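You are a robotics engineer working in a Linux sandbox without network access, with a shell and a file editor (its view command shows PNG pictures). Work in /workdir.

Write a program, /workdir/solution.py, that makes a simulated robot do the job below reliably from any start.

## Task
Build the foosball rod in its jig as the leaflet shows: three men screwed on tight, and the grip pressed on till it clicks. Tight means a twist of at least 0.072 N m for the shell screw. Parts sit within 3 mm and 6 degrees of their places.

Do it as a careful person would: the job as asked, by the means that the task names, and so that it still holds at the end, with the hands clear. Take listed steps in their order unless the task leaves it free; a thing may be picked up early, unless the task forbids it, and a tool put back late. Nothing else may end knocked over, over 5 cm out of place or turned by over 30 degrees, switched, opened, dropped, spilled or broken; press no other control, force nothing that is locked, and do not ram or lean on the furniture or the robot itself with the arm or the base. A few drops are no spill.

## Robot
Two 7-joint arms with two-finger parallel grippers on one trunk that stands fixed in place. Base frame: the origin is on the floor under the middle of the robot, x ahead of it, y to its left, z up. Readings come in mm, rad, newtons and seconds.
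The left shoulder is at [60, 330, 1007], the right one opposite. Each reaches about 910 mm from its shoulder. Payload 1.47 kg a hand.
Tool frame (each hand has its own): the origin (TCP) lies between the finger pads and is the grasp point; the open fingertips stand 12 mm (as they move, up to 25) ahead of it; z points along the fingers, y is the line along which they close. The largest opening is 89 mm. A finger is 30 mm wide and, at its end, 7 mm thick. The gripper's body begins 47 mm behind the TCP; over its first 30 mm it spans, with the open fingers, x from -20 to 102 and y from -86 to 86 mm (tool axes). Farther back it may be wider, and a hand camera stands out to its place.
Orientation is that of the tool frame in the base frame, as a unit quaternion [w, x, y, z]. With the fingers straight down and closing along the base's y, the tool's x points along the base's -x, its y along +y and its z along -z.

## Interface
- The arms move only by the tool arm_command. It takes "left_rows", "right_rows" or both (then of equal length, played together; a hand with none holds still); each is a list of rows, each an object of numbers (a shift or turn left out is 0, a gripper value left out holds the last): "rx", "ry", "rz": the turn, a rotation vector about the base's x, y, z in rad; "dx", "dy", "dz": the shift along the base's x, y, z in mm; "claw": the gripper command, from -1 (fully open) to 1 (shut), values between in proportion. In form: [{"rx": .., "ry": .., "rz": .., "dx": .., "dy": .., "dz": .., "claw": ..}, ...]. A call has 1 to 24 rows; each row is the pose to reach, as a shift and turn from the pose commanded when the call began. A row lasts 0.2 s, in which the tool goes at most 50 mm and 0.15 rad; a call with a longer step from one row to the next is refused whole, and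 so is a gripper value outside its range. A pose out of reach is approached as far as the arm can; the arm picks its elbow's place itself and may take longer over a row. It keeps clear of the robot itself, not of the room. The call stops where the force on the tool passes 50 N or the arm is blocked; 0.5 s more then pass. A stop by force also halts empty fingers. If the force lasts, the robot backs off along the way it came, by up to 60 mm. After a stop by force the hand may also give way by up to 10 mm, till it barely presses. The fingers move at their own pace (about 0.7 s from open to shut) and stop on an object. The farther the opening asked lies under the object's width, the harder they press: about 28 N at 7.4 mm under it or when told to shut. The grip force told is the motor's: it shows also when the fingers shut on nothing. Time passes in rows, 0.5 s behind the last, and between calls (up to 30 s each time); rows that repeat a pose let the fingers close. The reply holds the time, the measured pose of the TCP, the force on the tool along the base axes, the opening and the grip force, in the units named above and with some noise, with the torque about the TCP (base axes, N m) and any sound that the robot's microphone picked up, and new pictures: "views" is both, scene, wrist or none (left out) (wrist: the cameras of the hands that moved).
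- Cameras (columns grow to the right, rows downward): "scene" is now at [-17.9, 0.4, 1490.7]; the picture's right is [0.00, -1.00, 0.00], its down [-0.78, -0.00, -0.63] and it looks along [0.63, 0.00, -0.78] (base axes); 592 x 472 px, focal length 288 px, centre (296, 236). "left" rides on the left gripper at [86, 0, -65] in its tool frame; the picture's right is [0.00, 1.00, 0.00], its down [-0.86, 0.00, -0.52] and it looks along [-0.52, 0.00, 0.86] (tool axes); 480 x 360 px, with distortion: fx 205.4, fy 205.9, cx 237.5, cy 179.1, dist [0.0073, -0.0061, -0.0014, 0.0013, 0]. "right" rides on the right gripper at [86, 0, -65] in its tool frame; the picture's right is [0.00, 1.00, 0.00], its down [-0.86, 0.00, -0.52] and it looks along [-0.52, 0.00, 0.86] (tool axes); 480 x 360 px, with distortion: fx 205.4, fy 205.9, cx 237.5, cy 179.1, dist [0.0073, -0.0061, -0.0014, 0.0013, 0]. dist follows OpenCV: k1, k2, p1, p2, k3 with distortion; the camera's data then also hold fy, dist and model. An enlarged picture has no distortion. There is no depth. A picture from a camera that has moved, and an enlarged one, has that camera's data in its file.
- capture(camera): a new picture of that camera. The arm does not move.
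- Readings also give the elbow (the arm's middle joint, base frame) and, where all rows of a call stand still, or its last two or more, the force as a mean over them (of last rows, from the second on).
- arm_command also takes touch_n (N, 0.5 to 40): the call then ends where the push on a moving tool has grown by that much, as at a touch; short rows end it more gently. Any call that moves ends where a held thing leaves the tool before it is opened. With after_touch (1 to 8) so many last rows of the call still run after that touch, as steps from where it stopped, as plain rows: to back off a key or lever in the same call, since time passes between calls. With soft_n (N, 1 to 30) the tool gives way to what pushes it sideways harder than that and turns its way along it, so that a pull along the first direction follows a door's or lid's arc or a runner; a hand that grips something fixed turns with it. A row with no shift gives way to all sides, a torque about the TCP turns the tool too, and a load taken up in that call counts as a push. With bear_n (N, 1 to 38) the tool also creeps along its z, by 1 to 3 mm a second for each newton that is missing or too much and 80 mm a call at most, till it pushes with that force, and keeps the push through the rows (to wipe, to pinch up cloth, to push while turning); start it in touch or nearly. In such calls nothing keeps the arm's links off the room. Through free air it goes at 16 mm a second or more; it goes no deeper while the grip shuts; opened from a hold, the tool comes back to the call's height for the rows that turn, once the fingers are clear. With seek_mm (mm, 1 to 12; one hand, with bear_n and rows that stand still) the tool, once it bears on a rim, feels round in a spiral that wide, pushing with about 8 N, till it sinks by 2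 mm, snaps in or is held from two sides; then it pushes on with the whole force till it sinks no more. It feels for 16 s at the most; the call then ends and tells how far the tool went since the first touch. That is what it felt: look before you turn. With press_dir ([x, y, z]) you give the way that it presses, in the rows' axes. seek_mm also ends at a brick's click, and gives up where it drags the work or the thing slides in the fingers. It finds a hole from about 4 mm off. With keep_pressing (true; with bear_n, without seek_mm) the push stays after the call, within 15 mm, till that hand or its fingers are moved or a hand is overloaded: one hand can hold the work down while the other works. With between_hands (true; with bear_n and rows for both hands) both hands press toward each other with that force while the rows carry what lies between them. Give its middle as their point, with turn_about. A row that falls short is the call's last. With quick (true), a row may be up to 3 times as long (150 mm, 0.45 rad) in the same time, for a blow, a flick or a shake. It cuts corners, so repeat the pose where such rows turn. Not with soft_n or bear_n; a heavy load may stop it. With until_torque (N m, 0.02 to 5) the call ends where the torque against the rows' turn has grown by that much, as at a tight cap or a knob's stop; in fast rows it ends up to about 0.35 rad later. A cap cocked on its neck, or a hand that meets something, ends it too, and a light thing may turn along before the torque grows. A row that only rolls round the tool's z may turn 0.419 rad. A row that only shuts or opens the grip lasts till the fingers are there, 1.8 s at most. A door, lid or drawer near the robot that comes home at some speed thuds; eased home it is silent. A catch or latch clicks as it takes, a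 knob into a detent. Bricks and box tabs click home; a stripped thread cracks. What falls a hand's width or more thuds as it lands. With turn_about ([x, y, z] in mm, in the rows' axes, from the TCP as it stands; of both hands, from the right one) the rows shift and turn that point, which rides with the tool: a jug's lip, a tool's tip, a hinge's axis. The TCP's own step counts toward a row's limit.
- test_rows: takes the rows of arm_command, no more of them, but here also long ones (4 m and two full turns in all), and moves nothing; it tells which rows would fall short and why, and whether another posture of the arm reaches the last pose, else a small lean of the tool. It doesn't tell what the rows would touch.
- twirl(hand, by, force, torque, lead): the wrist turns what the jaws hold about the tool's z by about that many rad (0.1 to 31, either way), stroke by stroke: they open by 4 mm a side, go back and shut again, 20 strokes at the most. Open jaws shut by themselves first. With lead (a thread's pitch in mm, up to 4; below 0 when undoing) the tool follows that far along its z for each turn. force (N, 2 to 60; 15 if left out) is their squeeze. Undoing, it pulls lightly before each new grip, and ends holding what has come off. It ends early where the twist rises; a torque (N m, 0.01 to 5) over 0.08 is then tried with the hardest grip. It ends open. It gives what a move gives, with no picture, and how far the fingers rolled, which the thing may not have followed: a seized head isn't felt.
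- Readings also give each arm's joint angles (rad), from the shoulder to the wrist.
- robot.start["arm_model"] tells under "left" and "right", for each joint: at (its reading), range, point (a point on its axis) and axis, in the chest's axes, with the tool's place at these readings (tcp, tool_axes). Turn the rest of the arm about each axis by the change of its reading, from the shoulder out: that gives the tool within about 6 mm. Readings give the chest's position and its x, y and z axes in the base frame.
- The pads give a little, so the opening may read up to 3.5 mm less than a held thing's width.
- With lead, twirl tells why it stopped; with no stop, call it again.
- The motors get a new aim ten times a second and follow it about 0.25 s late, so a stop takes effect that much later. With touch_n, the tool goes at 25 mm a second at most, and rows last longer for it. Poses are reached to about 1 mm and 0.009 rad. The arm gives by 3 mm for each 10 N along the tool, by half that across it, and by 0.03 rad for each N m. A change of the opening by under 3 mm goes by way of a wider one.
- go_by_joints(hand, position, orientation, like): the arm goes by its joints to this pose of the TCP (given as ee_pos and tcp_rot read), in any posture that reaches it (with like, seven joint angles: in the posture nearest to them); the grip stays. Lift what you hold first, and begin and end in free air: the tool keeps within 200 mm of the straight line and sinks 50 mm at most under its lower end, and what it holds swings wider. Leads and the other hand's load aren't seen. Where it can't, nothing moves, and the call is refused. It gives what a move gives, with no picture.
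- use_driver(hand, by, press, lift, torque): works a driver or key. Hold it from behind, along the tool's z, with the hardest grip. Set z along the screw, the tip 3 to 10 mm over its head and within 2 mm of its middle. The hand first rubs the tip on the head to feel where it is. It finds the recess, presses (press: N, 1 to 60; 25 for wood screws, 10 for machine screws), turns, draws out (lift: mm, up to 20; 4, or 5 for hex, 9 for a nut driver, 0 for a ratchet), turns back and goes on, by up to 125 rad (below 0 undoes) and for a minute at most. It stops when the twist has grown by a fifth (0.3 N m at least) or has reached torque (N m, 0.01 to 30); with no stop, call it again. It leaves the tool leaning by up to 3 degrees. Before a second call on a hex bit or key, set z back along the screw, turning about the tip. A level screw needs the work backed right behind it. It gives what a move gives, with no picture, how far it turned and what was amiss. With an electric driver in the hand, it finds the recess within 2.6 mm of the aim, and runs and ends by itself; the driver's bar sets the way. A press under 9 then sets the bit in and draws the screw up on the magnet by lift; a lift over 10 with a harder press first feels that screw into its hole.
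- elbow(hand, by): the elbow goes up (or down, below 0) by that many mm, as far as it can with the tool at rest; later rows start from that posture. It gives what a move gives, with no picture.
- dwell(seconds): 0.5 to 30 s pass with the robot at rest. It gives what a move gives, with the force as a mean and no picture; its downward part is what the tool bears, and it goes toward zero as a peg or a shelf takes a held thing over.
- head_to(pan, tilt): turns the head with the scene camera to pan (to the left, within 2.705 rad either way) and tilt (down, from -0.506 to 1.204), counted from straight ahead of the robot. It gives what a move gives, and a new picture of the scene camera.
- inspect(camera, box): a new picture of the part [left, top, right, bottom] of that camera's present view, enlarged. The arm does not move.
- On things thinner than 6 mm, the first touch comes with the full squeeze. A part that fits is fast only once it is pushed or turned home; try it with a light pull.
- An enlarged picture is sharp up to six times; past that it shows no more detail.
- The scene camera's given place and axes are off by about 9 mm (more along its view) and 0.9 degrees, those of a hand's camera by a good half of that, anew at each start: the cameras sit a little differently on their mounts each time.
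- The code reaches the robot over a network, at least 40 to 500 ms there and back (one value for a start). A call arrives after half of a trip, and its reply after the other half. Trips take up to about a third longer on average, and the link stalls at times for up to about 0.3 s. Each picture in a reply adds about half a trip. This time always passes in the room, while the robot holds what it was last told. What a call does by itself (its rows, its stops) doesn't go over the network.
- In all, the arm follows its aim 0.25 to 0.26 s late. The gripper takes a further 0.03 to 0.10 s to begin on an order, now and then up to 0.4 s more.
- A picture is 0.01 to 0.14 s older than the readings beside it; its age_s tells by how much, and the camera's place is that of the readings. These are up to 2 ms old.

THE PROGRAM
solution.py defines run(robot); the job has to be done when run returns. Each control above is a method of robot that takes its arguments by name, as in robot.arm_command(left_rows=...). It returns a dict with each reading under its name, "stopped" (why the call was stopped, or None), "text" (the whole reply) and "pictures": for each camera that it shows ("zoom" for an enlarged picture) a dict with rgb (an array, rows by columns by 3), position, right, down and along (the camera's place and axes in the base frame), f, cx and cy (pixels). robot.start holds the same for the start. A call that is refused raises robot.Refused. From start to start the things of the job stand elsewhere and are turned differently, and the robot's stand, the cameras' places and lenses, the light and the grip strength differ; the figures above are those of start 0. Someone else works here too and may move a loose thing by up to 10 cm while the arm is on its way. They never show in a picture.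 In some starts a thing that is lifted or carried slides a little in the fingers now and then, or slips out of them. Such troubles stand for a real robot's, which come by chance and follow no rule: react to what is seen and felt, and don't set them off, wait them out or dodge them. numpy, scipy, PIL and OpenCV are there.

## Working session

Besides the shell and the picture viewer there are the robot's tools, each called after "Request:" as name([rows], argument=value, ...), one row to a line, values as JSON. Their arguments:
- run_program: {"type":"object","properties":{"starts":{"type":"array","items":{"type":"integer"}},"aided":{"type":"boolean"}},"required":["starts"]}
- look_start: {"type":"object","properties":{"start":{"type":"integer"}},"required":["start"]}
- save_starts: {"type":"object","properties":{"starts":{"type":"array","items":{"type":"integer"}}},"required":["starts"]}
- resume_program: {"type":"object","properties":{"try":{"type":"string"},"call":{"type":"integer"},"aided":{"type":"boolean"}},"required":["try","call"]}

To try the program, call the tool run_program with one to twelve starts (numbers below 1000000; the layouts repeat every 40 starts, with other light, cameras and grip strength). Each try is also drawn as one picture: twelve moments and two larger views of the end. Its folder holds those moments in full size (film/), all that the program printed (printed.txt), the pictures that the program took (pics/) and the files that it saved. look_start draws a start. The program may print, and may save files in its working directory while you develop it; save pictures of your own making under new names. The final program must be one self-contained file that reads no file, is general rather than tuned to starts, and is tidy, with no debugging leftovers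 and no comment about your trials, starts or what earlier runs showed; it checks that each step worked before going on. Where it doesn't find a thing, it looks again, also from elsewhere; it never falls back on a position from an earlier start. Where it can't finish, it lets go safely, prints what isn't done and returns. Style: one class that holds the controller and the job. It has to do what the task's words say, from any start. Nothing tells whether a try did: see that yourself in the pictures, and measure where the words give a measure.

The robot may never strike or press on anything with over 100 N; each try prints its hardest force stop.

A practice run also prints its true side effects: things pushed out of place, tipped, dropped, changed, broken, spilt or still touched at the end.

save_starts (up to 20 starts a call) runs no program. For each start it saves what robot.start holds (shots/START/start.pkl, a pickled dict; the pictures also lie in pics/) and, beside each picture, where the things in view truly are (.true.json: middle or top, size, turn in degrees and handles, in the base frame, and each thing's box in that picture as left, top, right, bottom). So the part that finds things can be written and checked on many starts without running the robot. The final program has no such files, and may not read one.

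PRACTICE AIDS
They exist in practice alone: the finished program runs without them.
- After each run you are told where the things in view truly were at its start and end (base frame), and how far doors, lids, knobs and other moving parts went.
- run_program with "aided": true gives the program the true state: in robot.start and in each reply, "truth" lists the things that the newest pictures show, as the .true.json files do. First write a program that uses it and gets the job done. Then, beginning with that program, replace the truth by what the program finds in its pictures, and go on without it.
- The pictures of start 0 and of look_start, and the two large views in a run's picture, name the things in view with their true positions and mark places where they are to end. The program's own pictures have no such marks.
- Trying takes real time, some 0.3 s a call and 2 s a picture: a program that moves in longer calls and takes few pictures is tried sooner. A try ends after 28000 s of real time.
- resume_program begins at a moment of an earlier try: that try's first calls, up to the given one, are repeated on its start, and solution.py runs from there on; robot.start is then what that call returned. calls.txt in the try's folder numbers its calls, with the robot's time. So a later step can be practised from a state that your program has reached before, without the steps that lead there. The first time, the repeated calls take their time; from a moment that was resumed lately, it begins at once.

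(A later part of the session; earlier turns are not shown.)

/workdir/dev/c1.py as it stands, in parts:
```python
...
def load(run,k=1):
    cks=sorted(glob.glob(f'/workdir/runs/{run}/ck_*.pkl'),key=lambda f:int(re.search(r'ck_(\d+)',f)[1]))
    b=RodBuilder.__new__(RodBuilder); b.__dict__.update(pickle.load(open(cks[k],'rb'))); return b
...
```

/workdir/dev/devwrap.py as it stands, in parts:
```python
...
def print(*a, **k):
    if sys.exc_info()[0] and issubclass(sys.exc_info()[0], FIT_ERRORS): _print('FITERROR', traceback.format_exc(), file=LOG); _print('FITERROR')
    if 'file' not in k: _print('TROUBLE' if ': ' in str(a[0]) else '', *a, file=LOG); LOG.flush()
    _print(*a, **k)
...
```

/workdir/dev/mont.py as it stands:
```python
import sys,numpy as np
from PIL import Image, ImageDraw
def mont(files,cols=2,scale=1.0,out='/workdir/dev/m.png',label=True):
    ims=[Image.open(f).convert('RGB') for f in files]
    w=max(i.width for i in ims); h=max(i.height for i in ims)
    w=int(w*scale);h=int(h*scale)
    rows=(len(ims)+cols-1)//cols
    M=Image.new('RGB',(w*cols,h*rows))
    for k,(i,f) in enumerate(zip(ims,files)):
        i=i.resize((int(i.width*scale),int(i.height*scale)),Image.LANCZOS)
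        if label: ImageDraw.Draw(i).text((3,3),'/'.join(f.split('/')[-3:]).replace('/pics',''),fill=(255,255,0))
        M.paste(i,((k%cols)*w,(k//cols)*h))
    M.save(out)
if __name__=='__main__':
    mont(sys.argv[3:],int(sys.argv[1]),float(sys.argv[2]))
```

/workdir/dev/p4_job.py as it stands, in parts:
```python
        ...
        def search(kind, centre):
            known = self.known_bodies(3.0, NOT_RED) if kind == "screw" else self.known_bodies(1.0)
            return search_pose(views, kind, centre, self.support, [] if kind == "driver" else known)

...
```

```bash
cd /workdir; grep -l FITERROR runs/049*/log.txt; n=$(grep -n "does not show" runs/049_start103/log.txt | cut -d: -f1); sed -n "$((n-75)),$((n+70))p" runs/049_start103/log.txt | grep -v "^   #" | cut -c1-170; sed -n "$((n-2))p" runs/049_start103/log.txt | cut -c1-60; echo; n=$(grep -n "not clicked" runs/049_start128/log.txt | cut -d: -f1); sed -n "$((n-24)),$((n+4))p" runs/049_start128/log.txt | cut -c1-200
```

```text
TWIST 0.136 tip [-15.81 184.88  29.8 ] az -0.76
SWEPT tip-head [ 4.13 -3.75  0.18] []
DRAWN
FIT front 0.74 moved [-1.29 -0.49 -0.  ] [  0   0 -16] in jig [ -1.3 189.5  13.1]
CHECKPOINT 575 == starting the right screw (real 1195 s)
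PICK screw left 1.4 at [ 61. 313.  -1.] to [-50. 300. -18.]
FIT standing screw 0.81 moved [-0.   -0.8   1.09] [0 0 0] in jig [ 60.1 312.  -18. ]
PICK screw right 1.4 at [-50. 300.  -1.] to [ -19. -190.   17.]
   REFUSED go_by_joints it found no way there; nothing moved
FIT standing screw 1.00 moved [-0.01  2.45 -0.23] [0 0 0] in jig [-49.8 302.4 -18. ]
FIT shank 0.92 moved [-0.27  0.15 -1.55] [ 0  1 -3] in jig [ -16.5 -189.7   31.1]
FIT front 0.93 moved [-0.56  0.06 -0.01] [0 0 3] in jig [  -0.6 -189.9   13.1]
SLID short 24.76 [ -20.39 -190.52   38.26]
FIT shank 0.50 moved [-0.07 -0.12 -0.43] [ 0 -1  0] in jig [ -18.2 -189.8   32.4]
TROUBLE starting the right screw: the screw does not show where it should be in the fingers
SURVEY [('driver', -139, -114, 1.0), ('grip', 70, -390, 1.0), ('screw', -65, 300, 1.0)] 7529
FIT front 0.94 moved [-0.33  0.39 -0.01] [0 0 2] in jig [  -0.3 -189.6   13.1]
HEIGHT -8.02
PICK screw right 0.9 at [-65. 300.  -1.] to [ -19. -190.   17.]
FIT standing screw 0.89 moved [-0.01  0.55  2.13] [0 0 0] in jig [-67.1 300.6 -18. ]
FIT shank 0.96 moved [0.05 0.01 0.31] [ 0  0 12] in jig [ -19.  -190.4   33.5]
FIT front 0.95 moved [-0.25  0.15 -0.01] [0 0 4] in jig [  -0.3 -189.8   13.1]
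SLID short -0.55 [ -18.35 -189.3    12.95]
FIT front 0.94 moved [-0.26  0.26 -0.01] [0 0 3] in jig [  -0.3 -189.7   13.1]
HEIGHT 4.42
FIT front 0.94 moved [-0.28  0.32 -0.01] [0 0 3] in jig [  -0.3 -189.7   13.1]
HEIGHT 0.47
   #618 t0 inspect {'camera': 'right', 'box': [195.0, 190.0,

   #667 t1584   rx2 [707.0, -427.1, 769.0] F[-0.8, -0.3, -0.6] T[-0.01, -0.01, 0.0] w45.4 g0.0  
   #668 t1586   rx1 [707.2, -427.2, 769.0] F[0.1, 0.8, -0.1] T[-0.01, 0.0, -0.01] w31.1 g27.8  
   #669 t1587   rx3 [706.4, -427.2, 793.7] F[0.4, 0.1, -2.0] T[0.0, 0.01, 0.0] w31.1 g28.2  
   #670 t1588   rx1 [707.8, -427.2, 818.8] F[-0.2, -0.2, -1.1] T[-0.01, 0.01, 0.0] w31.1 g27.9  
   #671 t1591   rx6 [640.3, -607.7, 819.8] F[0.9, -0.2, 0.4] T[-0.01, 0.01, -0.02] w31.1 g27.6 q[-0.3, 0.75, -0.21, 1.4, 0.18, 1.0, 1.03]  
   #672 t1593   rx4 [640.2, -609.1, 782.8] F[0.0, 0.8, 0.0] T[0.03, 0.02, 0.0] w31.1 g28.5  
   #673 t0 inspect {'camera': 'right', 'box': [121.0, 157.0, 352.0, 330.0]}   
FIT grip 0.98 moved [-1.12  0.56  0.51] [ 0  8 -5] in jig [  -1.1 -515.    12.3]
   #674 t1595   rx1 [640.9, -602.8, 783.8] F[0.0, -0.1, -0.2] T[0.01, -0.01, -0.01] w31.1 g27.8  
   #675 t1596   rx2 [642.1, -601.4, 782.1] F[0.0, -0.5, -1.4] T[-0.02, -0.03, -0.02] w31.1 g27.9  
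   #676 t1597   rx2 [641.1, -601.5, 783.5] F[0.0, 0.6, -1.7] T[0.02, 0.03, 0.0] w31.1 g27.7  
   #677 t1598   rx2 [641.2, -601.6, 782.4] F[-0.2, -1.1, 0.0] T[0.03, 0.0, 0.02] w31.1 g21.5  
   #678 t1600  {'touch_n': 3} rx11 [641.2, -591.0, 782.4] F[0.9, -0.8, -0.2] T[-0.02, -0.01, -0.01] w31.1 g28.0 q[-0.27, 0.8, -0.2, 1.44, 0.19, 0.93, 1.04] STOP:stopped in row 10 (right hand): touch; 
SLID short 3.11 [  -0.24 -496.71   12.12]
   #679 t1602  {'touch_n': 8} rx12 [641.2, -591.0, 782.6] F[0.3, -0.7, -0.4] T[0.02, 0.0, -0.01] w31.1 g27.8 q[-0.27, 0.79, -0.2, 1.45, 0.18, 0.92, 1.05] STOP:stopped in row 4 (right hand): touch; the
   #680 t1603   rx4 [641.2, -591.0, 782.7] F[0.2, -4.7, -0.7] T[-0.02, 0.04, -0.03] w31.1 g27.8  
   #681 t1605   rx4 [640.6, -591.2, 783.1] F[0.8, -8.2, -2.1] T[-0.15, -0.04, -0.06] w31.1 g27.3  
   #682 t1606   rx4 [640.3, -591.1, 783.2] F[2.0, -10.2, -1.0] T[-0.14, -0.05, -0.06] w31.1 g27.6  
   #683 t1608   rx4 [640.4, -591.1, 783.5] F[2.2, -12.6, -1.0] T[-0.19, -0.02, -0.01] w31.1 g27.7  
   #684 t1609   rx4 [639.6, -590.9, 784.1] F[3.4, -16.8, -2.1] T[-0.3, -0.05, -0.08] w31.1 g27.8  
   #685 t1611   rx4 [639.2, -590.8, 785.3] F[2.3, -20.5, -3.0] T[-0.4, -0.04, -0.05] w31.1 g27.9  
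   #686 t1612   rx4 [639.2, -590.7, 784.9] F[2.1, -23.5, -0.8] T[-0.38, -0.05, -0.01] w31.1 g27.9  
   #687 t1613   rx1 [639.5, -590.9, 784.2] F[2.5, -18.7, 0.1] T[-0.2, -0.01, 0.01] w31.1 g27.8  
   #688 t1615  {'touch_n': 8} rx6 [640.9, -595.4, 782.4] F[-0.1, -0.3, 0.7] T[0.03, 0.02, -0.02] w31.1 g28.2 q[-0.28, 0.8, -0.2, 1.43, 0.19, 0.94, 1.03]  
TROUBLE the grip: the grip has not clicked home
   #689 t1616   rx2 [641.0, -595.9, 817.9] F[-0.3, -0.4, -1.4] T[-0.04, 0.03, -0.03] w31.1 g27.8  
   #690 t1618   rx6 [688.5, -476.4, 816.5] F[0.9, 0.8, 1.4] T[-0.09, -0.01, -0.01] w0.2 g22.1 q[-0.09, 0.78, -0.2, 1.37, 0.16, 1.02, 1.25] STOP:stopped in row 5 (right hand): the held thing left the t
TROUBLE the grip: the grip slipped out of the right hand
   #691 t1619   rx3 [686.7, -477.1, 903.4] F[0.1, -0.8, -0.3] T[0.0, 0.01, 0.0] w0.2 g21.9  
```

Request:
run_program(starts=[129,130,131,132,133,134,135,136,137,138,139,140])

```text
start 129: the program ran to its end; ended at 1510 s after 657 calls; force stops 0; side effects: none; picture: runs/050_start129/film.png
truly, at the start (base frame, mm): foosball man back shell middle [492.0, 207.0, 749.0], turned -112.0 degrees; foosball man front shell middle [471.0, -372.0, 747.0], turned -111.0 degrees; foosball man back shell middle [468.0, 299.0, 749.0], turned -78.0 degrees; foosball man front shell middle [468.0, -481.0, 746.0], turned -107.0 degrees; foosball man back shell middle [538.0, 420.0, 749.0], turned 105.0 degrees; foosball man front shell middle [549.0, -643.0, 746.0], turned -127.0 degrees; spare foosball rod middle [714.0, -80.0, 760.0], turned 180.0 degrees; shell screw middle [412.0, 102.0, 753.0], turned -39.0 degrees; shell screw middle [480.0, -14.0, 753.0], turned 36.0 degrees; rod grip middle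 [603.0, -493.0, 756.0], turned -21.0 degrees; cross screwdriver middle [434.0, -132.0, 755.0], turned 92.0 degrees
truly, at the end (base frame, mm): foosball man back shell middle [575.0, -80.0, 767.0], turned -90.0 degrees; foosball man front shell middle [575.0, 110.0, 777.0], turned -90.0 degrees; foosball man back shell middle [575.0, 110.0, 767.0], turned -90.0 degrees; foosball man front shell middle [575.0, -270.0, 777.0], turned -90.0 degrees; foosball man back shell middle [575.0, -270.0, 767.0], turned -90.0 degrees; foosball man front shell middle [575.0, -80.0, 777.0], turned -91.0 degrees; spare foosball rod middle [593.0, -80.0, 771.0], turned -180.0 degrees; shell screw middle [574.0, -80.0, 775.0], turned -103.0 degrees; shell screw middle [574.0, 110.0, 775.0], turned -34.0 degrees; rod grip middle [593.0, -525.0, 771.0], turned 178.0 degrees
the middle back shell: the back shell is not where it was
The rod is built.

start 130: the program ran to its end; ended at 1649 s after 685 calls; force stops 0; side effects: none; picture: runs/050_start130/film.png
truly, at the start (base frame, mm): foosball man back shell middle [517.0, 210.0, 749.0], turned -89.0 degrees; foosball man front shell middle [527.0, -378.0, 746.0], turned -108.0 degrees; foosball man back shell middle [526.0, 298.0, 749.0], turned -101.0 degrees; foosball man front shell middle [511.0, -603.0, 746.0], turned -88.0 degrees; foosball man back shell middle [480.0, 423.0, 749.0], turned 171.0 degrees; foosball man front shell middle [565.0, -518.0, 746.0], turned -108.0 degrees; spare foosball rod middle [764.0, -80.0, 760.0], turned 180.0 degrees; shell screw middle [703.0, 227.0, 753.0], turned 1.0 degrees; shell screw middle [731.0, -61.0, 753.0], turned -91.0 degrees; shell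 screw middle [443.0, 80.0, 753.0], turned 112.0 degrees; rod grip middle [693.0, -436.0, 756.0], turned -38.0 degrees; cross screwdriver middle [496.0, -160.0, 755.0], turned 88.0 degrees
truly, at the end (base frame, mm): foosball man back shell middle [625.0, -80.0, 767.0], turned -90.0 degrees; foosball man front shell middle [625.0, -80.0, 777.0], turned -90.0 degrees; foosball man back shell middle [625.0, 110.0, 767.0], turned -90.0 degrees; foosball man front shell middle [625.0, 110.0, 777.0], turned -90.0 degrees; foosball man back shell middle [626.0, -270.0, 767.0], turned -90.0 degrees; foosball man front shell middle [625.0, -269.0, 777.0], turned -90.0 degrees; spare foosball rod middle [643.0, -80.0, 771.0], turned -180.0 degrees; shell screw middle [624.0, -80.0, 775.0], turned 40.0 degrees; rod grip middle [643.0, -525.0, 771.0], turned 1.0 degrees
The rod is built.

start 131: the program ran to its end; ended at 1537 s after 702 calls; force stops 0; side effects: none; picture: runs/050_start131/film.png
truly, at the start (base frame, mm): foosball man back shell middle [570.0, 345.0, 749.0], turned 36.0 degrees; foosball man front shell middle [711.0, -269.0, 746.0], turned -88.0 degrees; foosball man back shell middle [765.0, 360.0, 749.0], turned 178.0 degrees; foosball man front shell middle [697.0, -492.0, 746.0], turned 67.0 degrees; foosball man back shell middle [547.0, 508.0, 749.0], turned -162.0 degrees; foosball man front shell middle [500.0, -341.0, 746.0], turned -3.0 degrees; spare foosball rod middle [814.0, 20.0, 760.0], turned -180.0 degrees; shell screw middle [492.0, -56.0, 753.0], turned 10.0 degrees; shell screw middle [565.0, 141.0, 753.0], turned -152.0 degrees; shell screw middle [491.0, -95.0, 753.0], turned -135.0 degrees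; rod grip middle [642.0, -360.0, 756.0], turned -51.0 degrees; cross screwdriver middle [538.0, -62.0, 755.0], turned 85.0 degrees
truly, at the end (base frame, mm): foosball man back shell middle [675.0, 20.0, 767.0], turned -91.0 degrees; foosball man front shell middle [675.0, -170.0, 777.0], turned -90.0 degrees; foosball man back shell middle [675.0, -170.0, 767.0], turned -90.0 degrees; foosball man front shell middle [676.0, 210.0, 777.0], turned -90.0 degrees; foosball man back shell middle [676.0, 210.0, 767.0], turned -90.0 degrees; foosball man front shell middle [675.0, 20.0, 777.0], turned -90.0 degrees; spare foosball rod middle [693.0, 20.0, 771.0], turned 180.0 degrees; shell screw middle [674.0, 20.0, 775.0], turned -7.0 degrees; shell screw middle [674.0, 210.0, 775.0], turned -139.0 degrees; rod grip middle [691.0, -425.0, 771.0], turned 0.0 degrees
The rod is built.

start 132: the program ran to its end; ended at 1372 s after 661 calls; force stops 0; side effects: none; picture: runs/050_start132/film.png
truly, at the start (base frame, mm): foosball man back shell middle [477.0, 246.0, 749.0], turned -75.0 degrees; foosball man front shell middle [518.0, -325.0, 746.0], turned -97.0 degrees; foosball man back shell middle [486.0, 333.0, 749.0], turned -93.0 degrees; foosball man front shell middle [551.0, -539.0, 746.0], turned -78.0 degrees; foosball man back shell middle [493.0, 506.0, 749.0], turned -155.0 degrees; foosball man front shell middle [465.0, -417.0, 746.0], turned -102.0 degrees; spare foosball rod middle [714.0, -30.0, 760.0], turned 180.0 degrees; shell screw middle [465.0, 156.0, 753.0], turned 27.0 degrees; shell screw middle [402.0, 335.0, 753.0], turned -47.0 degrees; shell screw middle [386.0, 160.0, 753.0], turned 85.0 degrees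; rod grip middle [651.0, -371.0, 756.0], turned -24.0 degrees; cross screwdriver middle [438.0, -163.0, 755.0], turned 79.0 degrees
truly, at the end (base frame, mm): foosball man back shell middle [575.0, -220.0, 767.0], turned -90.0 degrees; foosball man front shell middle [575.0, -31.0, 777.0], turned -90.0 degrees; foosball man back shell middle [575.0, 160.0, 767.0], turned -90.0 degrees; foosball man front shell middle [575.0, 160.0, 777.0], turned -90.0 degrees; foosball man back shell middle [575.0, -31.0, 767.0], turned -90.0 degrees; foosball man front shell middle [575.0, -220.0, 777.0], turned -90.0 degrees; spare foosball rod middle [592.0, -30.0, 771.0], turned 180.0 degrees; shell screw middle [574.0, -220.0, 775.0], turned -62.0 degrees; shell screw middle [574.0, 160.0, 775.0], turned 45.0 degrees; shell screw middle [574.0, -31.0, 775.0], turned -4.0 degrees; rod grip middle [592.0, -475.0, 771.0], turned 178.0 degrees
The rod is built.

start 133: the program ran to its end; ended at 1716 s after 717 calls; force stops 0; side effects: none; picture: runs/050_start133/film.png
truly, at the start (base frame, mm): foosball man back shell middle [408.0, 269.0, 749.0], turned -83.0 degrees; foosball man front shell middle [442.0, -348.0, 746.0], turned 94.0 degrees; foosball man back shell middle [440.0, 356.0, 749.0], turned -95.0 degrees; foosball man front shell middle [567.0, -557.0, 746.0], turned -85.0 degrees; foosball man back shell middle [428.0, 428.0, 749.0], turned -77.0 degrees; foosball man front shell middle [425.0, -500.0, 746.0], turned 12.0 degrees; spare foosball rod middle [664.0, -30.0, 760.0], turned 180.0 degrees; shell screw middle [420.0, -37.0, 753.0], turned -55.0 degrees; shell screw middle [365.0, 116.0, 753.0], turned 163.0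 degrees; rod grip middle [592.0, -370.0, 756.0], turned -36.0 degrees; cross screwdriver middle [377.0, -147.0, 755.0], turned 90.0 degrees
truly, at the end (base frame, mm): foosball man back shell middle [525.0, -220.0, 767.0], turned -90.0 degrees; foosball man front shell middle [526.0, 160.0, 777.0], turned -90.0 degrees; foosball man back shell middle [525.0, -30.0, 767.0], turned -90.0 degrees; foosball man front shell middle [525.0, -220.0, 777.0], turned -91.0 degrees; foosball man back shell middle [525.0, 160.0, 767.0], turned -91.0 degrees; foosball man front shell middle [525.0, -29.0, 777.0], turned -91.0 degrees; spare foosball rod middle [543.0, -30.0, 771.0], turned -180.0 degrees; shell screw middle [524.0, -30.0, 775.0], turned -98.0 degrees; shell screw middle [524.0, -220.0, 775.0], turned 48.0 degrees; rod grip middle [543.0, -475.0, 771.0], turned 6.0 degrees
the rod: the grip is not where it was
the left front shell: the front shell slipped out of the left hand
tightening the left screw: the screwdriver slipped out of the left hand
The rod is built.

start 134: the program ran to its end; ended at 496 s after 352 calls; force stops 0; side effects: none; picture: runs/050_start134/film.png
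truly, at the start (base frame, mm): foosball man back shell middle [589.0, 344.0, 749.0], turned 8.0 degrees; foosball man front shell middle [559.0, -262.0, 746.0], turned -96.0 degrees; foosball man back shell middle [624.0, 548.0, 749.0], turned -114.0 degrees; foosball man front shell middle [570.0, -335.0, 746.0], turned 108.0 degrees; foosball man back shell middle [566.0, 448.0, 749.0], turned -86.0 degrees; foosball man front shell middle [662.0, -472.0, 746.0], turned -52.0 degrees; spare foosball rod middle [814.0, 20.0, 760.0], turned 180.0 degrees; shell screw middle [517.0, 35.0, 753.0], turned 103.0 degrees; shell screw middle [510.0, 273.0, 753.0], turned 12.0 degrees; shell screw middle [511.0, 179.0, 753.0], turned 100.0 degrees; rod grip middle [755.0, -379.0, 756.0], turned -24.0 degrees; cross screwdriver middle [556.0, -68.0, 755.0], turned 90.0 degrees
truly, at the end (base frame, mm): foosball man back shell middle [676.0, -171.0, 767.0], turned -90.0 degrees; foosball man front shell middle [559.0, -262.0, 746.0], turned -96.0 degrees; foosball man back shell middle [676.0, 20.0, 767.0], turned -90.0 degrees; foosball man front shell middle [570.0, -335.0, 746.0], turned 108.0 degrees; foosball man back shell middle [676.0, 210.0, 767.0], turned -90.0 degrees; foosball man front shell middle [674.0, -74.0, 765.0], turned -6.0 degrees; spare foosball rod middle [695.0, 20.0, 778.0], turned -178.0 degrees; shell screw middle [517.0, 35.0, 753.0], turned 103.0 degrees; shell screw middle [510.0, 273.0, 753.0], turned 12.0 degrees; shell screw middle [511.0, 179.0, 753.0], turned 100.0 degrees; rod grip middle [755.0, -379.0, 756.0], turned -24.0 degrees
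the rod: the rod does not lie in the grooves against the stop
the rod: an end of the rod is not to be seen
the rod: an end of the rod is not to be seen
the rod: an end of the rod is not to be seen
the rod: an end of the rod is not to be seen
the rod: an end of the rod is not to be seen
the rod: an end of the rod is not to be seen
the rod: an end of the rod is not to be seen
the rod: an end of the rod is not to be seen
the rod: an end of the rod is not to be seen
the rod: an end of the rod is not to be seen
the rod: an end of the rod is not to be seen
the rod: an end of the rod is not to be seen
the rod: an end of the rod is not to be seen
Not done: the rod; the right front shell; the middle front shell; the left front shell; starting the middle screw; tightening the middle screw; starting the left screw; tightening the left screw; starting the right screw; tightening the right screw; putting the screwdriver back; the grip

start 135: the program ran to its end; ended at 1743 s after 721 calls; force stops 0; side effects: none; picture: runs/050_start135/film.png
truly, at the start (base frame, mm): foosball man back shell middle [589.0, 222.0, 749.0], turned -94.0 degrees; foosball man front shell middle [612.0, -368.0, 746.0], turned -97.0 degrees; foosball man back shell middle [575.0, 291.0, 749.0], turned -83.0 degrees; foosball man front shell middle [544.0, -449.0, 746.0], turned 90.0 degrees; foosball man back shell middle [567.0, 400.0, 749.0], turned 24.0 degrees; foosball man front shell middle [569.0, -537.0, 746.0], turned 131.0 degrees; spare foosball rod middle [814.0, -80.0, 760.0], turned 180.0 degrees; shell screw middle [515.0, 107.0, 753.0], turned 34.0 degrees; shell screw middle [501.0, 424.0, 753.0], turned 172.0 degrees; shell screw middle [512.0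, -100.0, 753.0], turned 86.0 degrees; rod grip middle [669.0, -505.0, 756.0], turned -22.0 degrees; cross screwdriver middle [558.0, -172.0, 755.0], turned 86.0 degrees
truly, at the end (base frame, mm): foosball man back shell middle [675.0, 110.0, 767.0], turned -91.0 degrees; foosball man front shell middle [675.0, -270.0, 777.0], turned -90.0 degrees; foosball man back shell middle [675.0, -81.0, 767.0], turned -90.0 degrees; foosball man front shell middle [676.0, 110.0, 777.0], turned -91.0 degrees; foosball man back shell middle [675.0, -270.0, 767.0], turned -90.0 degrees; foosball man front shell middle [675.0, -81.0, 777.0], turned -91.0 degrees; spare foosball rod middle [693.0, -80.0, 771.0], turned 180.0 degrees; shell screw middle [674.0, -270.0, 775.0], turned -62.0 degrees; shell screw middle [674.0, 110.0, 775.0], turned 91.0 degrees; shell screw middle [674.0, -81.0, 775.0], turned 57.0 degrees; rod grip middle [693.0, -525.0, 771.0], turned 30.0 degrees
The rod is built.

start 136: the program ran to its end; ended at 1620 s after 768 calls; force stops 0; side effects: none; picture: runs/050_start136/film.png
truly, at the start (base frame, mm): foosball man back shell middle [472.0, 228.0, 749.0], turned -74.0 degrees; foosball man front shell middle [475.0, -383.0, 746.0], turned -77.0 degrees; foosball man back shell middle [491.0, 427.0, 749.0], turned 97.0 degrees; foosball man front shell middle [448.0, -523.0, 746.0], turned -148.0 degrees; foosball man back shell middle [478.0, 303.0, 749.0], turned -89.0 degrees; foosball man front shell middle [622.0, -563.0, 746.0], turned -160.0 degrees; spare foosball rod middle [714.0, -80.0, 760.0], turned -180.0 degrees; shell screw middle [424.0, -47.0, 753.0], turned 161.0 degrees; shell screw middle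 [447.0, 131.0, 753.0], turned -123.0 degrees; shell screw middle [409.0, 5.0, 753.0], turned 90.0 degrees; rod grip middle [614.0, -421.0, 756.0], turned -26.0 degrees; cross screwdriver middle [421.0, -231.0, 755.0], turned 87.0 degrees
truly, at the end (base frame, mm): foosball man back shell middle [575.0, -80.0, 767.0], turned -90.0 degrees; foosball man front shell middle [576.0, -270.0, 777.0], turned -90.0 degrees; foosball man back shell middle [576.0, -270.0, 767.0], turned -90.0 degrees; foosball man front shell middle [575.0, -81.0, 777.0], turned -90.0 degrees; foosball man back shell middle [575.0, 110.0, 767.0], turned -90.0 degrees; foosball man front shell middle [575.0, 111.0, 777.0], turned -90.0 degrees; spare foosball rod middle [593.0, -80.0, 771.0], turned -180.0 degrees; shell screw middle [574.0, -80.0, 775.0], turned 126.0 degrees; shell screw middle [574.0, -270.0, 775.0], turned 158.0 degrees; shell screw middle [574.0, 110.0, 775.0], turned 20.0 degrees; rod grip middle [594.0, -525.0, 771.0], turned 179.0 degrees
The rod is built.

start 137: the program ran to its end; ended at 1769 s after 733 calls; force stops 0; side effects: none; picture: runs/050_start137/film.png
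truly, at the start (base frame, mm): foosball man back shell middle [476.0, 292.0, 749.0], turned 120.0 degrees; foosball man front shell middle [518.0, -305.0, 746.0], turned -93.0 degrees; foosball man back shell middle [484.0, 392.0, 749.0], turned -106.0 degrees; foosball man front shell middle [572.0, -433.0, 746.0], turned 150.0 degrees; foosball man back shell middle [450.0, 517.0, 749.0], turned -60.0 degrees; foosball man front shell middle [429.0, -464.0, 746.0], turned -170.0 degrees; spare foosball rod middle [714.0, 20.0, 760.0], turned 180.0 degrees; shell screw middle [419.0, 187.0, 753.0], turned -169.0 degrees; shell screw middle [679.0, -72.0, 753.0], turned 115.0 degrees; rod grip middle [784.0, -352.0, 756.0], turned -5.0 degrees; cross screwdriver middle [445.0, -28.0, 755.0], turned 99.0 degrees
truly, at the end (base frame, mm): foosball man back shell middle [575.0, -171.0, 767.0], turned -90.0 degrees; foosball man front shell middle [575.0, -170.0, 777.0], turned -90.0 degrees; foosball man back shell middle [575.0, 20.0, 767.0], turned -90.0 degrees; foosball man front shell middle [575.0, 21.0, 777.0], turned -90.0 degrees; foosball man back shell middle [576.0, 210.0, 767.0], turned -90.0 degrees; foosball man front shell middle [576.0, 211.0, 777.0], turned -90.0 degrees; spare foosball rod middle [593.0, 20.0, 771.0], turned 180.0 degrees; shell screw middle [574.0, 210.0, 775.0], turned 154.0 degrees; shell screw middle [574.0, 20.0, 775.0], turned 110.0 degrees; rod grip middle [591.0, -425.0, 771.0], turned 180.0 degrees
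tightening the right screw: the screwdriver slipped out of the right hand
The rod is built.

start 138: the program ran to its end; ended at 1489 s after 680 calls; force stops 0; side effects: none; picture: runs/050_start138/film.png
truly, at the start (base frame, mm): foosball man back shell middle [539.0, 262.0, 749.0], turned 124.0 degrees; foosball man front shell middle [583.0, -274.0, 746.0], turned -87.0 degrees; foosball man back shell middle [570.0, 426.0, 749.0], turned -70.0 degrees; foosball man front shell middle [559.0, -371.0, 746.0], turned -175.0 degrees; foosball man back shell middle [617.0, 544.0, 749.0], turned 168.0 degrees; foosball man front shell middle [694.0, -431.0, 746.0], turned -106.0 degrees; spare foosball rod middle [814.0, 20.0, 760.0], turned 180.0 degrees; shell screw middle [876.0, 242.0, 753.0], turned -102.0 degrees; shell screw middle [576.0, 13.0, 753.0], turned -142.0 degrees; shell screw middle [497.0, 74.0, 753.0], turned 65.0 degrees; rod grip middle [729.0, -308.0, 756.0], turned -3.0 degrees; cross screwdriver middle [526.0, -130.0, 755.0], turned 86.0 degrees
truly, at the end (base frame, mm): foosball man back shell middle [676.0, -170.0, 767.0], turned -90.0 degrees; foosball man front shell middle [675.0, 211.0, 777.0], turned -91.0 degrees; foosball man back shell middle [675.0, 210.0, 767.0], turned -91.0 degrees; foosball man front shell middle [675.0, 20.0, 777.0], turned -91.0 degrees; foosball man back shell middle [676.0, 20.0, 767.0], turned -90.0 degrees; foosball man front shell middle [676.0, -170.0, 777.0], turned -89.0 degrees; spare foosball rod middle [693.0, 20.0, 771.0], turned -180.0 degrees; shell screw middle [674.0, -170.0, 775.0], turned 77.0 degrees; shell screw middle [674.0, 210.0, 775.0],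 turned 162.0 degrees; shell screw middle [674.0, 20.0, 775.0], turned 17.0 degrees; rod grip middle [694.0, -425.0, 771.0], turned 2.0 degrees
The rod is built.

start 139: the program ran to its end; ended at 1576 s after 684 calls; force stops 0; side effects: none; picture: runs/050_start139/film.png
truly, at the start (base frame, mm): foosball man back shell middle [587.0, 332.0, 749.0], turned -109.0 degrees; foosball man front shell middle [615.0, -266.0, 746.0], turned -71.0 degrees; foosball man back shell middle [762.0, 382.0, 749.0], turned -177.0 degrees; foosball man front shell middle [574.0, -357.0, 746.0], turned -74.0 degrees; foosball man back shell middle [570.0, 472.0, 749.0], turned 36.0 degrees; foosball man front shell middle [565.0, -462.0, 746.0], turned 98.0 degrees; spare foosball rod middle [814.0, 20.0, 760.0], turned 180.0 degrees; shell screw middle [750.0, 471.0, 753.0], turned -86.0 degrees; shell screw middle [520.0, 274.0, 753.0], turned -21.0 degrees; shell screw middle [584.0, 110.0, 753.0], turned -128.0 degrees; rod grip middle [735.0, -384.0, 756.0], turned -37.0 degrees; cross screwdriver middle [517.0, -87.0, 755.0], turned 89.0 degrees
truly, at the end (base frame, mm): foosball man back shell middle [675.0, 210.0, 767.0], turned -90.0 degrees; foosball man front shell middle [675.0, 20.0, 777.0], turned -90.0 degrees; foosball man back shell middle [675.0, -170.0, 767.0], turned -90.0 degrees; foosball man front shell middle [675.0, -169.0, 777.0], turned -91.0 degrees; foosball man back shell middle [675.0, 20.0, 767.0], turned -91.0 degrees; foosball man front shell middle [675.0, 210.0, 777.0], turned -90.0 degrees; spare foosball rod middle [693.0, 20.0, 771.0], turned 180.0 degrees; shell screw middle [674.0, 210.0, 775.0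], turned -56.0 degrees; shell screw middle [674.0, -170.0, 775.0], turned -1.0 degrees; rod grip middle [692.0, -425.0, 771.0], turned 180.0 degrees
The rod is built.

start 140: the program ran to its end; ended at 1488 s after 664 calls; force stops 0; side effects: none; picture: runs/050_start140/film.png
truly, at the start (base frame, mm): foosball man back shell middle [470.0, 253.0, 749.0], turned 109.0 degrees; foosball man front shell middle [514.0, -342.0, 746.0], turned -83.0 degrees; foosball man back shell middle [481.0, 332.0, 749.0], turned -92.0 degrees; foosball man front shell middle [516.0, -405.0, 746.0], turned -85.0 degrees; foosball man back shell middle [504.0, 462.0, 749.0], turned 139.0 degrees; foosball man front shell middle [533.0, -526.0, 746.0], turned -115.0 degrees; spare foosball rod middle [714.0, -30.0, 760.0], turned 180.0 degrees; shell screw middle [437.0, 373.0, 753.0], turned -123.0 degrees; shell screw middle [391.0, -203.0, 753.0], turned 55.0 degrees; shell screw middle [760.0, 221.0, 753.0], turned -5.0 degrees; rod grip middle [653.0, -404.0, 756.0], turned -15.0 degrees; cross screwdriver middle [441.0, -97.0, 755.0], turned 87.0 degrees
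truly, at the end (base frame, mm): foosball man back shell middle [576.0, -220.0, 767.0], turned -90.0 degrees; foosball man front shell middle [575.0, -30.0, 777.0], turned -90.0 degrees; foosball man back shell middle [575.0, 160.0, 767.0], turned -90.0 degrees; foosball man front shell middle [575.0, 161.0, 777.0], turned -90.0 degrees; foosball man back shell middle [575.0, -30.0, 767.0], turned -90.0 degrees; foosball man front shell middle [576.0, -220.0, 777.0], turned -90.0 degrees; spare foosball rod middle [593.0, -30.0, 771.0], turned -180.0 degrees; shell screw middle [574.0, 160.0, 775.0], turned -24.0 degrees; shell screw middle [574.0, -30.0, 775.0], turned 17.0 degrees; rod grip middle [593.0, -475.0, 771.0], turned 1.0 degrees
The rod is built.
```

```bash
cd /workdir; f=runs/050_start134/log.txt; n=$(grep -n "== the rod" $f | cut -d: -f1); m=$(grep -n "does not lie" $f | cut -d: -f1); sed -n "$n,$((m+16))p" $f | cut -c1-220 | sed 's/T\[[^]]*\]//g; s/q\[[^]]*\]//g'
```

```text
CHECKPOINT 153 == the rod (real 170 s)
PICK front right 0.5 at [ -27. -489.  -13.] to [-58. -78.   0.]
   #154 t214   rx2 [691.7, -168.9, 863.7] F[0.5, 0.2, -1.0]  w40.7 g0.0  
   #155 t216 go_by_joints {'hand': 'right', 'position': [673.9988466499299, -464.62433073748826, 863.2749574297161], 'orientation': [0.0001549048365573365, 0.9423366269126537, 0.3346664798383207, 6.968501013920056e-05], 
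   #156 t218   rx3 [675.1, -465.3, 817.9] F[-0.4, -0.4, -1.0]  w46.4 g0.0  
   #157 t0 inspect {'camera': 'right', 'box': [138.0, 90.0, 344.0, 245.0]}   
FIT front 1.00 moved [-1.25  0.93  0.17] [  0   0 -11] in jig [ -18.6 -481.3  -17.8]
   #158 t219   rx2 [672.4, -465.1, 783.3] F[0.5, -0.2, -0.4]  w46.4 g0.0  
   #159 t220  {'touch_n': 4} rx3 [672.1, -463.3, 768.2] F[0.0, 0.2, 0.8]  w46.4 g0.1  
   #160 t221   rx2 [671.8, -464.6, 766.5] F[-0.5, 0.6, -0.3]  w46.4 g0.1  
   #161 t222   rx1 [671.8, -464.6, 766.6] F[-0.3, 0.4, -0.5]  w31.9 g27.6  
   #162 t224   rx3 [672.2, -465.4, 792.1] F[-0.3, 0.1, -0.6]  w31.9 g27.9  
   #163 t225   rx1 [672.5, -465.0, 816.6] F[0.1, -0.4, 0.1]  w31.9 g27.9  
   #164 t228   rx12 [633.8, -63.5, 812.6] F[1.0, 0.2, 0.0]  w31.9 g28.0   
   #165 t229   rx3 [636.0, -63.2, 797.1] F[-0.3, 0.9, 1.5]  w31.9 g28.3  
   #166 t231  {'touch_n': 2.5} rx7 [636.7, -63.2, 795.4] F[0.4, -1.2, 3.4]  w0.0 g22.3  STOP:stopped in row 4 (right hand): touch; the commanded pose now lie
   #167 t232   rx1 [636.3, -63.5, 794.9] F[0.6, 0.1, 2.2]  w39.9 g0.4  
   #168 t234   rx5 [635.4, -63.7, 838.8] F[0.3, -1.1, 0.0]  w39.9 g0.2  
   #169 t237 go_by_joints {'hand': 'left', 'position': [798.359701460521, 359.7585919726029, 879.3839433626003], 'orientation': [0.08450061998529668, 0.7007885591311249, 0.7032527161816985, 0.0847977464092394], 'like': [
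   #170 t239   lx4 [807.4, 359.6, 825.4] F[-0.8, -0.2, 0.0]  w35.1 g0.1  
   #171 t241   rx1 [635.2, -62.6, 862.4] F[0.8, -0.4, 0.7]  w39.9 g0.0  
   #172 t244 go_by_joints {'hand': 'right', 'position': [803.181110626901, -300.13542223212227, 867.7839433626003], 'orientation': [-0.0847977464092394, 0.7032527161816985, -0.7007885591311249, 0.08450061998529666], 'lik
   #173 t246   rx3 [810.1, -299.7, 827.6] F[0.4, -0.2, -0.2]  w36.0 g0.1  
   #174 t0 inspect {'camera': 'left', 'box': [134.0, 0.0, 296.0, 121.0]}   
FIT bumper 0.69 moved [-0.78 -1.18 -1.25] [0 1 0] in jig [122.2  -0.8   0.7]
   #175 t248   lx4 [809.2, 359.2, 796.5] F[-0.2, 0.0, -0.4]  w35.5 g0.0 rx4 [812.4, -300.1, 795.1] F[-0.1, 0.3, -0.7]  w36.0 g0.1  
   #176 t249   lx2 [808.8, 360.8, 796.4] F[0.0, -0.1, -0.1]  w35.5 g0.1  
   #177 t250   rx2 [811.5, -299.5, 796.0] F[0.5, 0.7, -0.3]  w36.0 g0.1  
   #178 t252  {'touch_n': 5} lx4 [809.1, 360.3, 777.3] F[0.3, 1.3, -0.1]  w35.5 g0.0 rx4 [810.9, -299.4, 776.5] F[-0.9, -0.1, -0.6]  w36.0 g0.1  
   #179 t253   lx1 [809.2, 360.4, 777.4] F[0.0, -1.1, 1.1]  w15.7 g27.7 rx1 [810.3, -300.5, 775.8] F[-0.9, 1.1, -0.2]  w15.5 g27.8  
   #180 t254   lx4 [809.0, 360.0, 814.8] F[0.3, 2.3, -2.7]  w15.7 g27.2 rx4 [810.9, -300.8, 816.1] F[0.4, -2.6, -2.0]  w15.5 g28.0  
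   #181 t256   lx8 [692.8, 353.7, 816.4] F[0.1, 3.5, -1.6]  w15.7 g27.8  rx8 [694.5, -307.1, 816.7] F[0.2, -3.1, -2.8]  w15.5 g27.9 q[0.
   #182 t258   lx4 [691.8, 353.3, 796.7] F[-0.5, 3.2, -2.2]  w15.7 g28.3 rx4 [693.4, -307.0, 796.3] F[1.3, -3.0, -2.0]  w15.5 g27.8  
   #183 t261  {'touch_n': 4} lx19 [691.5, 361.0, 795.5] F[0.9, -1.0, -3.4]  w15.7 g27.9  rx19 [694.3, -299.9, 796.8] F[0.2, -2.0, -2.4] T[-0.11, 0.16, -0.0
   #184 t262   lx2 [691.4, 361.0, 795.5] F[0.1, -0.7, -3.0]  w15.7 g28.0  
   #185 t263   lx2 [691.4, 361.0, 795.5] F[1.6, -1.7, -4.2]  w15.7 g28.1  
   #186 t264   lx2 [691.4, 361.0, 795.5] F[1.1, -0.6, -2.6]  w15.7 g27.4  
   #187 t265   lx2 [692.8, 360.3, 795.2] F[-0.5, 2.4, -1.9]  w15.7 g27.5  
   #188 t266   rx2 [694.1, -300.2, 796.1] F[1.2, -2.5, -1.7]  w15.5 g28.1  
   #189 t268  {'touch_n': 5} lx10 [693.1, 360.7, 793.9] F[-1.0, 0.9, -2.2]  w15.4 g28.1  rx10 [695.1, -299.7, 797.1] F[-0.6, -1.9, -1.0] 
   #190 t269   lx1 [693.1, 359.9, 793.7] F[0.7, 0.0, 0.4]  w26.2 g0.0 rx1 [694.1, -299.9, 797.0] F[0.8, -0.1, -0.2]  w25.9 g0.1  
   #191 t270   lx4 [692.5, 361.4, 844.5] F[-0.3, -0.5, 0.2]  w26.2 g0.1 rx4 [694.8, -298.9, 845.4] F[0.2, 0.2, -0.7]  w25.9 g0.0  
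   #192 t0 inspect {'camera': 'left', 'box': [171.0, 0.0, 307.0, 102.0]}   
FIT bumper 0.25 moved [-1.   -1.98 -0.54] [0 0 0] in jig [ 2.   0.4 11.9]
TROUBLE the rod: the rod does not lie in the grooves against the stop
   #193 t271   lx2 [692.5, 360.7, 874.8] F[-1.3, -1.1, -0.3]  w26.2 g0.0  
   #194 t274 go_by_joints {'hand': 'left', 'position': [300.0, 560.0, 1060.0], 'orientation': [0.0, 0.7071067811865475, 0.7071067811865475, 0.0], 'like': [-0.7641247773733871, 0.19263909813241434, 0.0, 2.2145547025536376
   #195 t275   rx1 [694.1, -299.0, 859.4] F[0.6, 0.0, 0.2]  w25.9 g0.1  
   #196 t277 go_by_joints {'hand': 'right', 'position': [300.0, -560.0, 1060.0], 'orientation': [0.0, 0.7071067811865475, -0.7071067811865475, 0.0], 'like': [-0.7641247773733871, 0.19263909813241434, 0.0, 2.2145547025536
   #197 t0 inspect {'camera': 'scene', 'box': [119.0, 177.0, 250.0, 281.0]}   
   #198 t0 inspect {'camera': 'scene', 'box': [223.0, 177.0, 354.0, 281.0]}   
   #199 t0 inspect {'camera': 'scene', 'box': [327.0, 177.0, 459.0, 281.0]}   
   #200 t281 go_by_joints {'hand': 'right', 'position': [704.8741804753186, -434.6882372969132, 870.5459085649056], 'orientation': [0.0, -0.29481522914812053, 0.9555542792862901, 0.0], 'like': [-0.16093505422425028, 0.89
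   #201 t282   rx2 [704.8, -435.0, 870.6] F[-0.4, -0.1, 0.2]  w45.5 g0.0  
   #202 t0 inspect {'camera': 'right', 'box': [142.0, 85.0, 347.0, 239.0]}   
   #203 t286 go_by_joints {'hand': 'right', 'position': [737.3123053513566, -428.01356618989047, 870.5459085649056], 'orientation': [0.0, 0.9974425214777044, -0.07147318621832376, 0.0], 'like': [-0.14371195146166088, 1.0
   #204 t287   rx2 [737.5, -428.3, 871.1] F[0.1, 0.0, 1.2]  w45.5 g0.0  
   #205 t0 inspect {'camera': 'right', 'box': [151.0, 106.0, 314.0, 228.0]}   
   #206 t288   rx2 [737.6, -427.8, 869.3] F[0.6, 0.0, -0.4]  w45.5 g0.1  
   #207 t0 inspect {'camera': 'right', 'box': [152.0, 107.0, 315.0, 230.0]}   
TROUBLE the rod: an end of the rod is not to be seen
```

View /workdir/runs/050_start134/film.png

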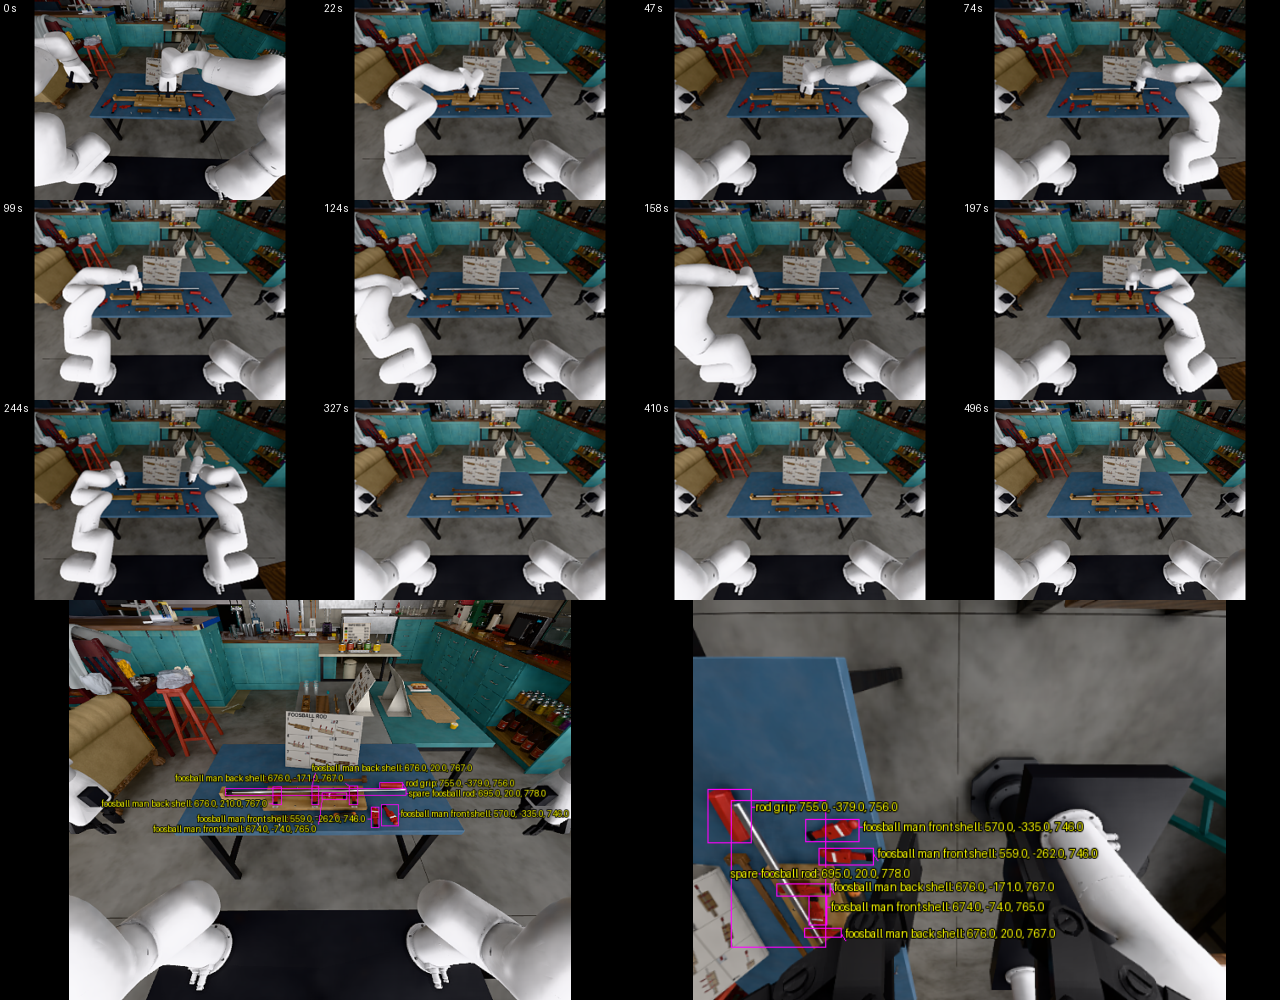

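```bash
cd /workdir; python3 - <<'E'
import glob,re,numpy as np
o=[]
for f in sorted(glob.glob('runs/04[2-9]*/log.txt')+glob.glob('runs/05*/log.txt')):
    L=open(f).read().split('\n'); z0=None
    for i,l in enumerate(L):
        m=re.match(r'CAL \[(.*?)\]',l)
        if m: z0=float(m[1].split()[2])
        m=re.search(r"'touch_n': 5} lx10 \[.*?, .*?, (.*?)\].*rx10 \[.*?, .*?, (.*?)\]",l)
        if m and z0 and 'STOP' in l: o.append((float(m[1])-z0-29.2,float(m[2])-z0-29.2,f[5:-8]))
a=np.array([x[:2] for x in o]); print(len(a),np.percentile(a,[0,5,50,95],axis=0).round(1).tolist()); print([(round(x[0],1),round(x[1],1),x[2]) for x in sorted(o,key=lambda x:-max(x[:2]))[:6]])
E
ls runs/050_start134/pics | awk -F_ '$1>=200 && $1<=208' | grep png; cat dev/c1.py
```

```text
56 [[-1.7, -2.3], [-0.3, -0.4], [0.6, 0.8], [2.7, 4.6]]
[(6.7, 9.9, '050_start134'), (2.0, 5.4, '049_start126'), (4.6, 4.7, '047_start93'), (3.6, 4.6, '050_start136'), (2.4, 3.7, '049_start120'), (0.8, 3.1, '045_start86')]
206_zoom.png
import pickle,glob,re,sys
src=''.join(open(f'/workdir/dev/{p}.py').read() for p in ('p1_geo','p2_models','p3_core','p4_job'))
exec(src)
np.set_printoptions(suppress=True,precision=2,linewidth=200)
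def load(run,k=1):
    cks=sorted(glob.glob(f'/workdir/runs/{run}/ck_*.pkl'),key=lambda f:int(re.search(r'ck_(\d+)',f)[1]))
    b=RodBuilder.__new__(RodBuilder); b.__dict__.update(pickle.load(open(cks[k],'rb'))); return b
if __name__=='__main__':
  for s in (0,1,3,5,6,7,8,9):
    b=load(f'031_start{s}')
    print('start',s,b.jig[:3,3],round(yaw_of(b.jig)*1000,1))
    for cam in HANDS:
        r=[(project(make_view(p,b.mount_error[c]),apply(b.jig,LABELS[i]))-px)/pixels_per_mm(make_view(p),apply(b.jig,LABELS[i])) for c,p,i,px in b.sightings if c==cam]
        print('  ',cam,b.mount_error[cam]*[1,1,1,1e3,1e3,1e3],'n',len(r),'res mm',np.linalg.norm(r,axis=1))
```

```bash
cd /workdir; for r in 049_start126 047_start93 050_start136; do grep -B1 -A1 "'touch_n': 5} lx10" runs/$r/log.txt | sed 's/q\[[^]]*\]//g; s/ g2[0-9.]*//g' | cut -c1-250; done; ls runs/050_start134/pics | grep png | sed -n 35,60p | tr '\n' ' '
```

```text
   #195 t273   rx2 [645.4, -368.6, 796.1] F[0.3, -2.3, -2.2] T[0.06, 0.11, 0.2] w15.7  
   #196 t275  {'touch_n': 5} lx10 [642.6, 312.5, 789.6] F[0.3, 0.9, -2.1] T[0.14, 0.04, 0.06] w15.6  rx10 [645.7, -368.1, 793.0] F[-0.5, -1.2, -1.4] T[-0.24, -0.01, 0.13] w15.7  STOP:stopped in row 7 (right hand): touch; the commanded pose now lies o
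   #197 t276   lx1 [643.6, 311.0, 789.7] F[-0.3, 0.3, -0.6] T[-0.01, -0.03, -0.01] w26.2 g0.1 rx1 [645.7, -367.3, 793.2] F[0.8, -0.7, 0.2] T[-0.01, 0.0, 0.01] w26.3 g0.0  
   #184 t300   rx2 [541.6, -370.1, 795.5] F[-0.7, -0.7, -3.3] T[-0.31, 0.01, -0.13] w15.5  
   #185 t301  {'touch_n': 5} lx10 [543.8, 310.6, 791.5] F[0.9, -2.1, -3.7] T[0.18, 0.04, 0.47] w15.5  rx10 [542.3, -370.2, 791.6] F[0.1, -0.3, -2.9] T[-0.34, 0.0, -0.05] w15.5  STOP:stopped in row 5 (left hand): touch; the commanded pose now lies on 
   #186 t303   lx1 [543.8, 311.9, 792.9] F[0.5, 0.4, -0.3] T[-0.02, -0.01, 0.01] w26.5 g0.0 rx1 [542.3, -370.2, 791.8] F[0.0, -0.2, 0.7] T[-0.01, 0.01, 0.02] w26.3 g0.0  
   #204 t311   rx2 [592.9, -419.1, 796.5] F[0.5, 0.0, -2.1] T[-0.25, 0.0, -0.01] w15.4  
   #205 t313  {'touch_n': 5} lx10 [592.6, 261.2, 791.1] F[0.1, -1.2, -3.6] T[-0.23, 0.02, -0.02] w15.7  rx10 [593.1, -418.8, 792.1] F[-0.3, -1.1, -3.0] T[-0.04, -0.01, 0.02] w15.4  STOP:stopped in row 6 (left hand): touch; the commanded pose now lies
   #206 t314   lx1 [592.9, 261.8, 792.0] F[-0.4, -1.1, -0.5] T[-0.02, -0.01, 0.0] w26.4 g0.0 rx1 [592.2, -418.0, 792.1] F[0.1, -0.2, 0.2] T[0.03, 0.01, -0.01] w26.2 g0.1  
139_zoom.png 157_zoom.png 170_zoom.png 182_zoom.png 186_zoom.png 206_zoom.png 225_zoom.png 231_zoom.png 232_zoom.png 233_zoom.png 236_zoom.png 239_zoom.png 241_zoom.png 244_zoom.png 245_zoom.png 246_zoom.png 249_zoom.png 252_zoom.png 254_zoom.png 257_zoom.png 258_zoom.png 259_zoom.png 262_zoom.png 265_zoom.png 267_zoom.png 270_zoom.png 
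```

```bash
cd /workdir; ls runs/050_start134/pics | grep png | wc -l; python3 - <<'E'
import glob,json
for f in sorted(glob.glob('/workdir/runs/050_start134/pics/2[0-6]*.json'))[:14]:
    d=json.load(open(f)); print(f[-13:],[round(x) for x in d['position']],round(d['f']))
E
cd runs/050_start134/pics; python3 /workdir/dev/mont.py 3 0.7 206_zoom.png 225_zoom.png 231_zoom.png 232_zoom.png 236_zoom.png 239_zoom.png
```

```text
119
206_zoom.json [792, 445, 888] 609
225_zoom.json [693, 448, 909] 726
231_zoom.json [-15, 0, 1494] 1077
232_zoom.json [-15, 0, 1494] 1077
233_zoom.json [-15, 0, 1494] 1069
236_zoom.json [634, -484, 935] 480
239_zoom.json [824, -441, 935] 605
241_zoom.json [823, -440, 935] 600
244_zoom.json [-15, 0, 1494] 1077
245_zoom.json [-15, 0, 1494] 1077
246_zoom.json [-15, 0, 1494] 1069
249_zoom.json [635, -483, 935] 477
252_zoom.json [824, -441, 935] 605
254_zoom.json [823, -440, 936] 601
```

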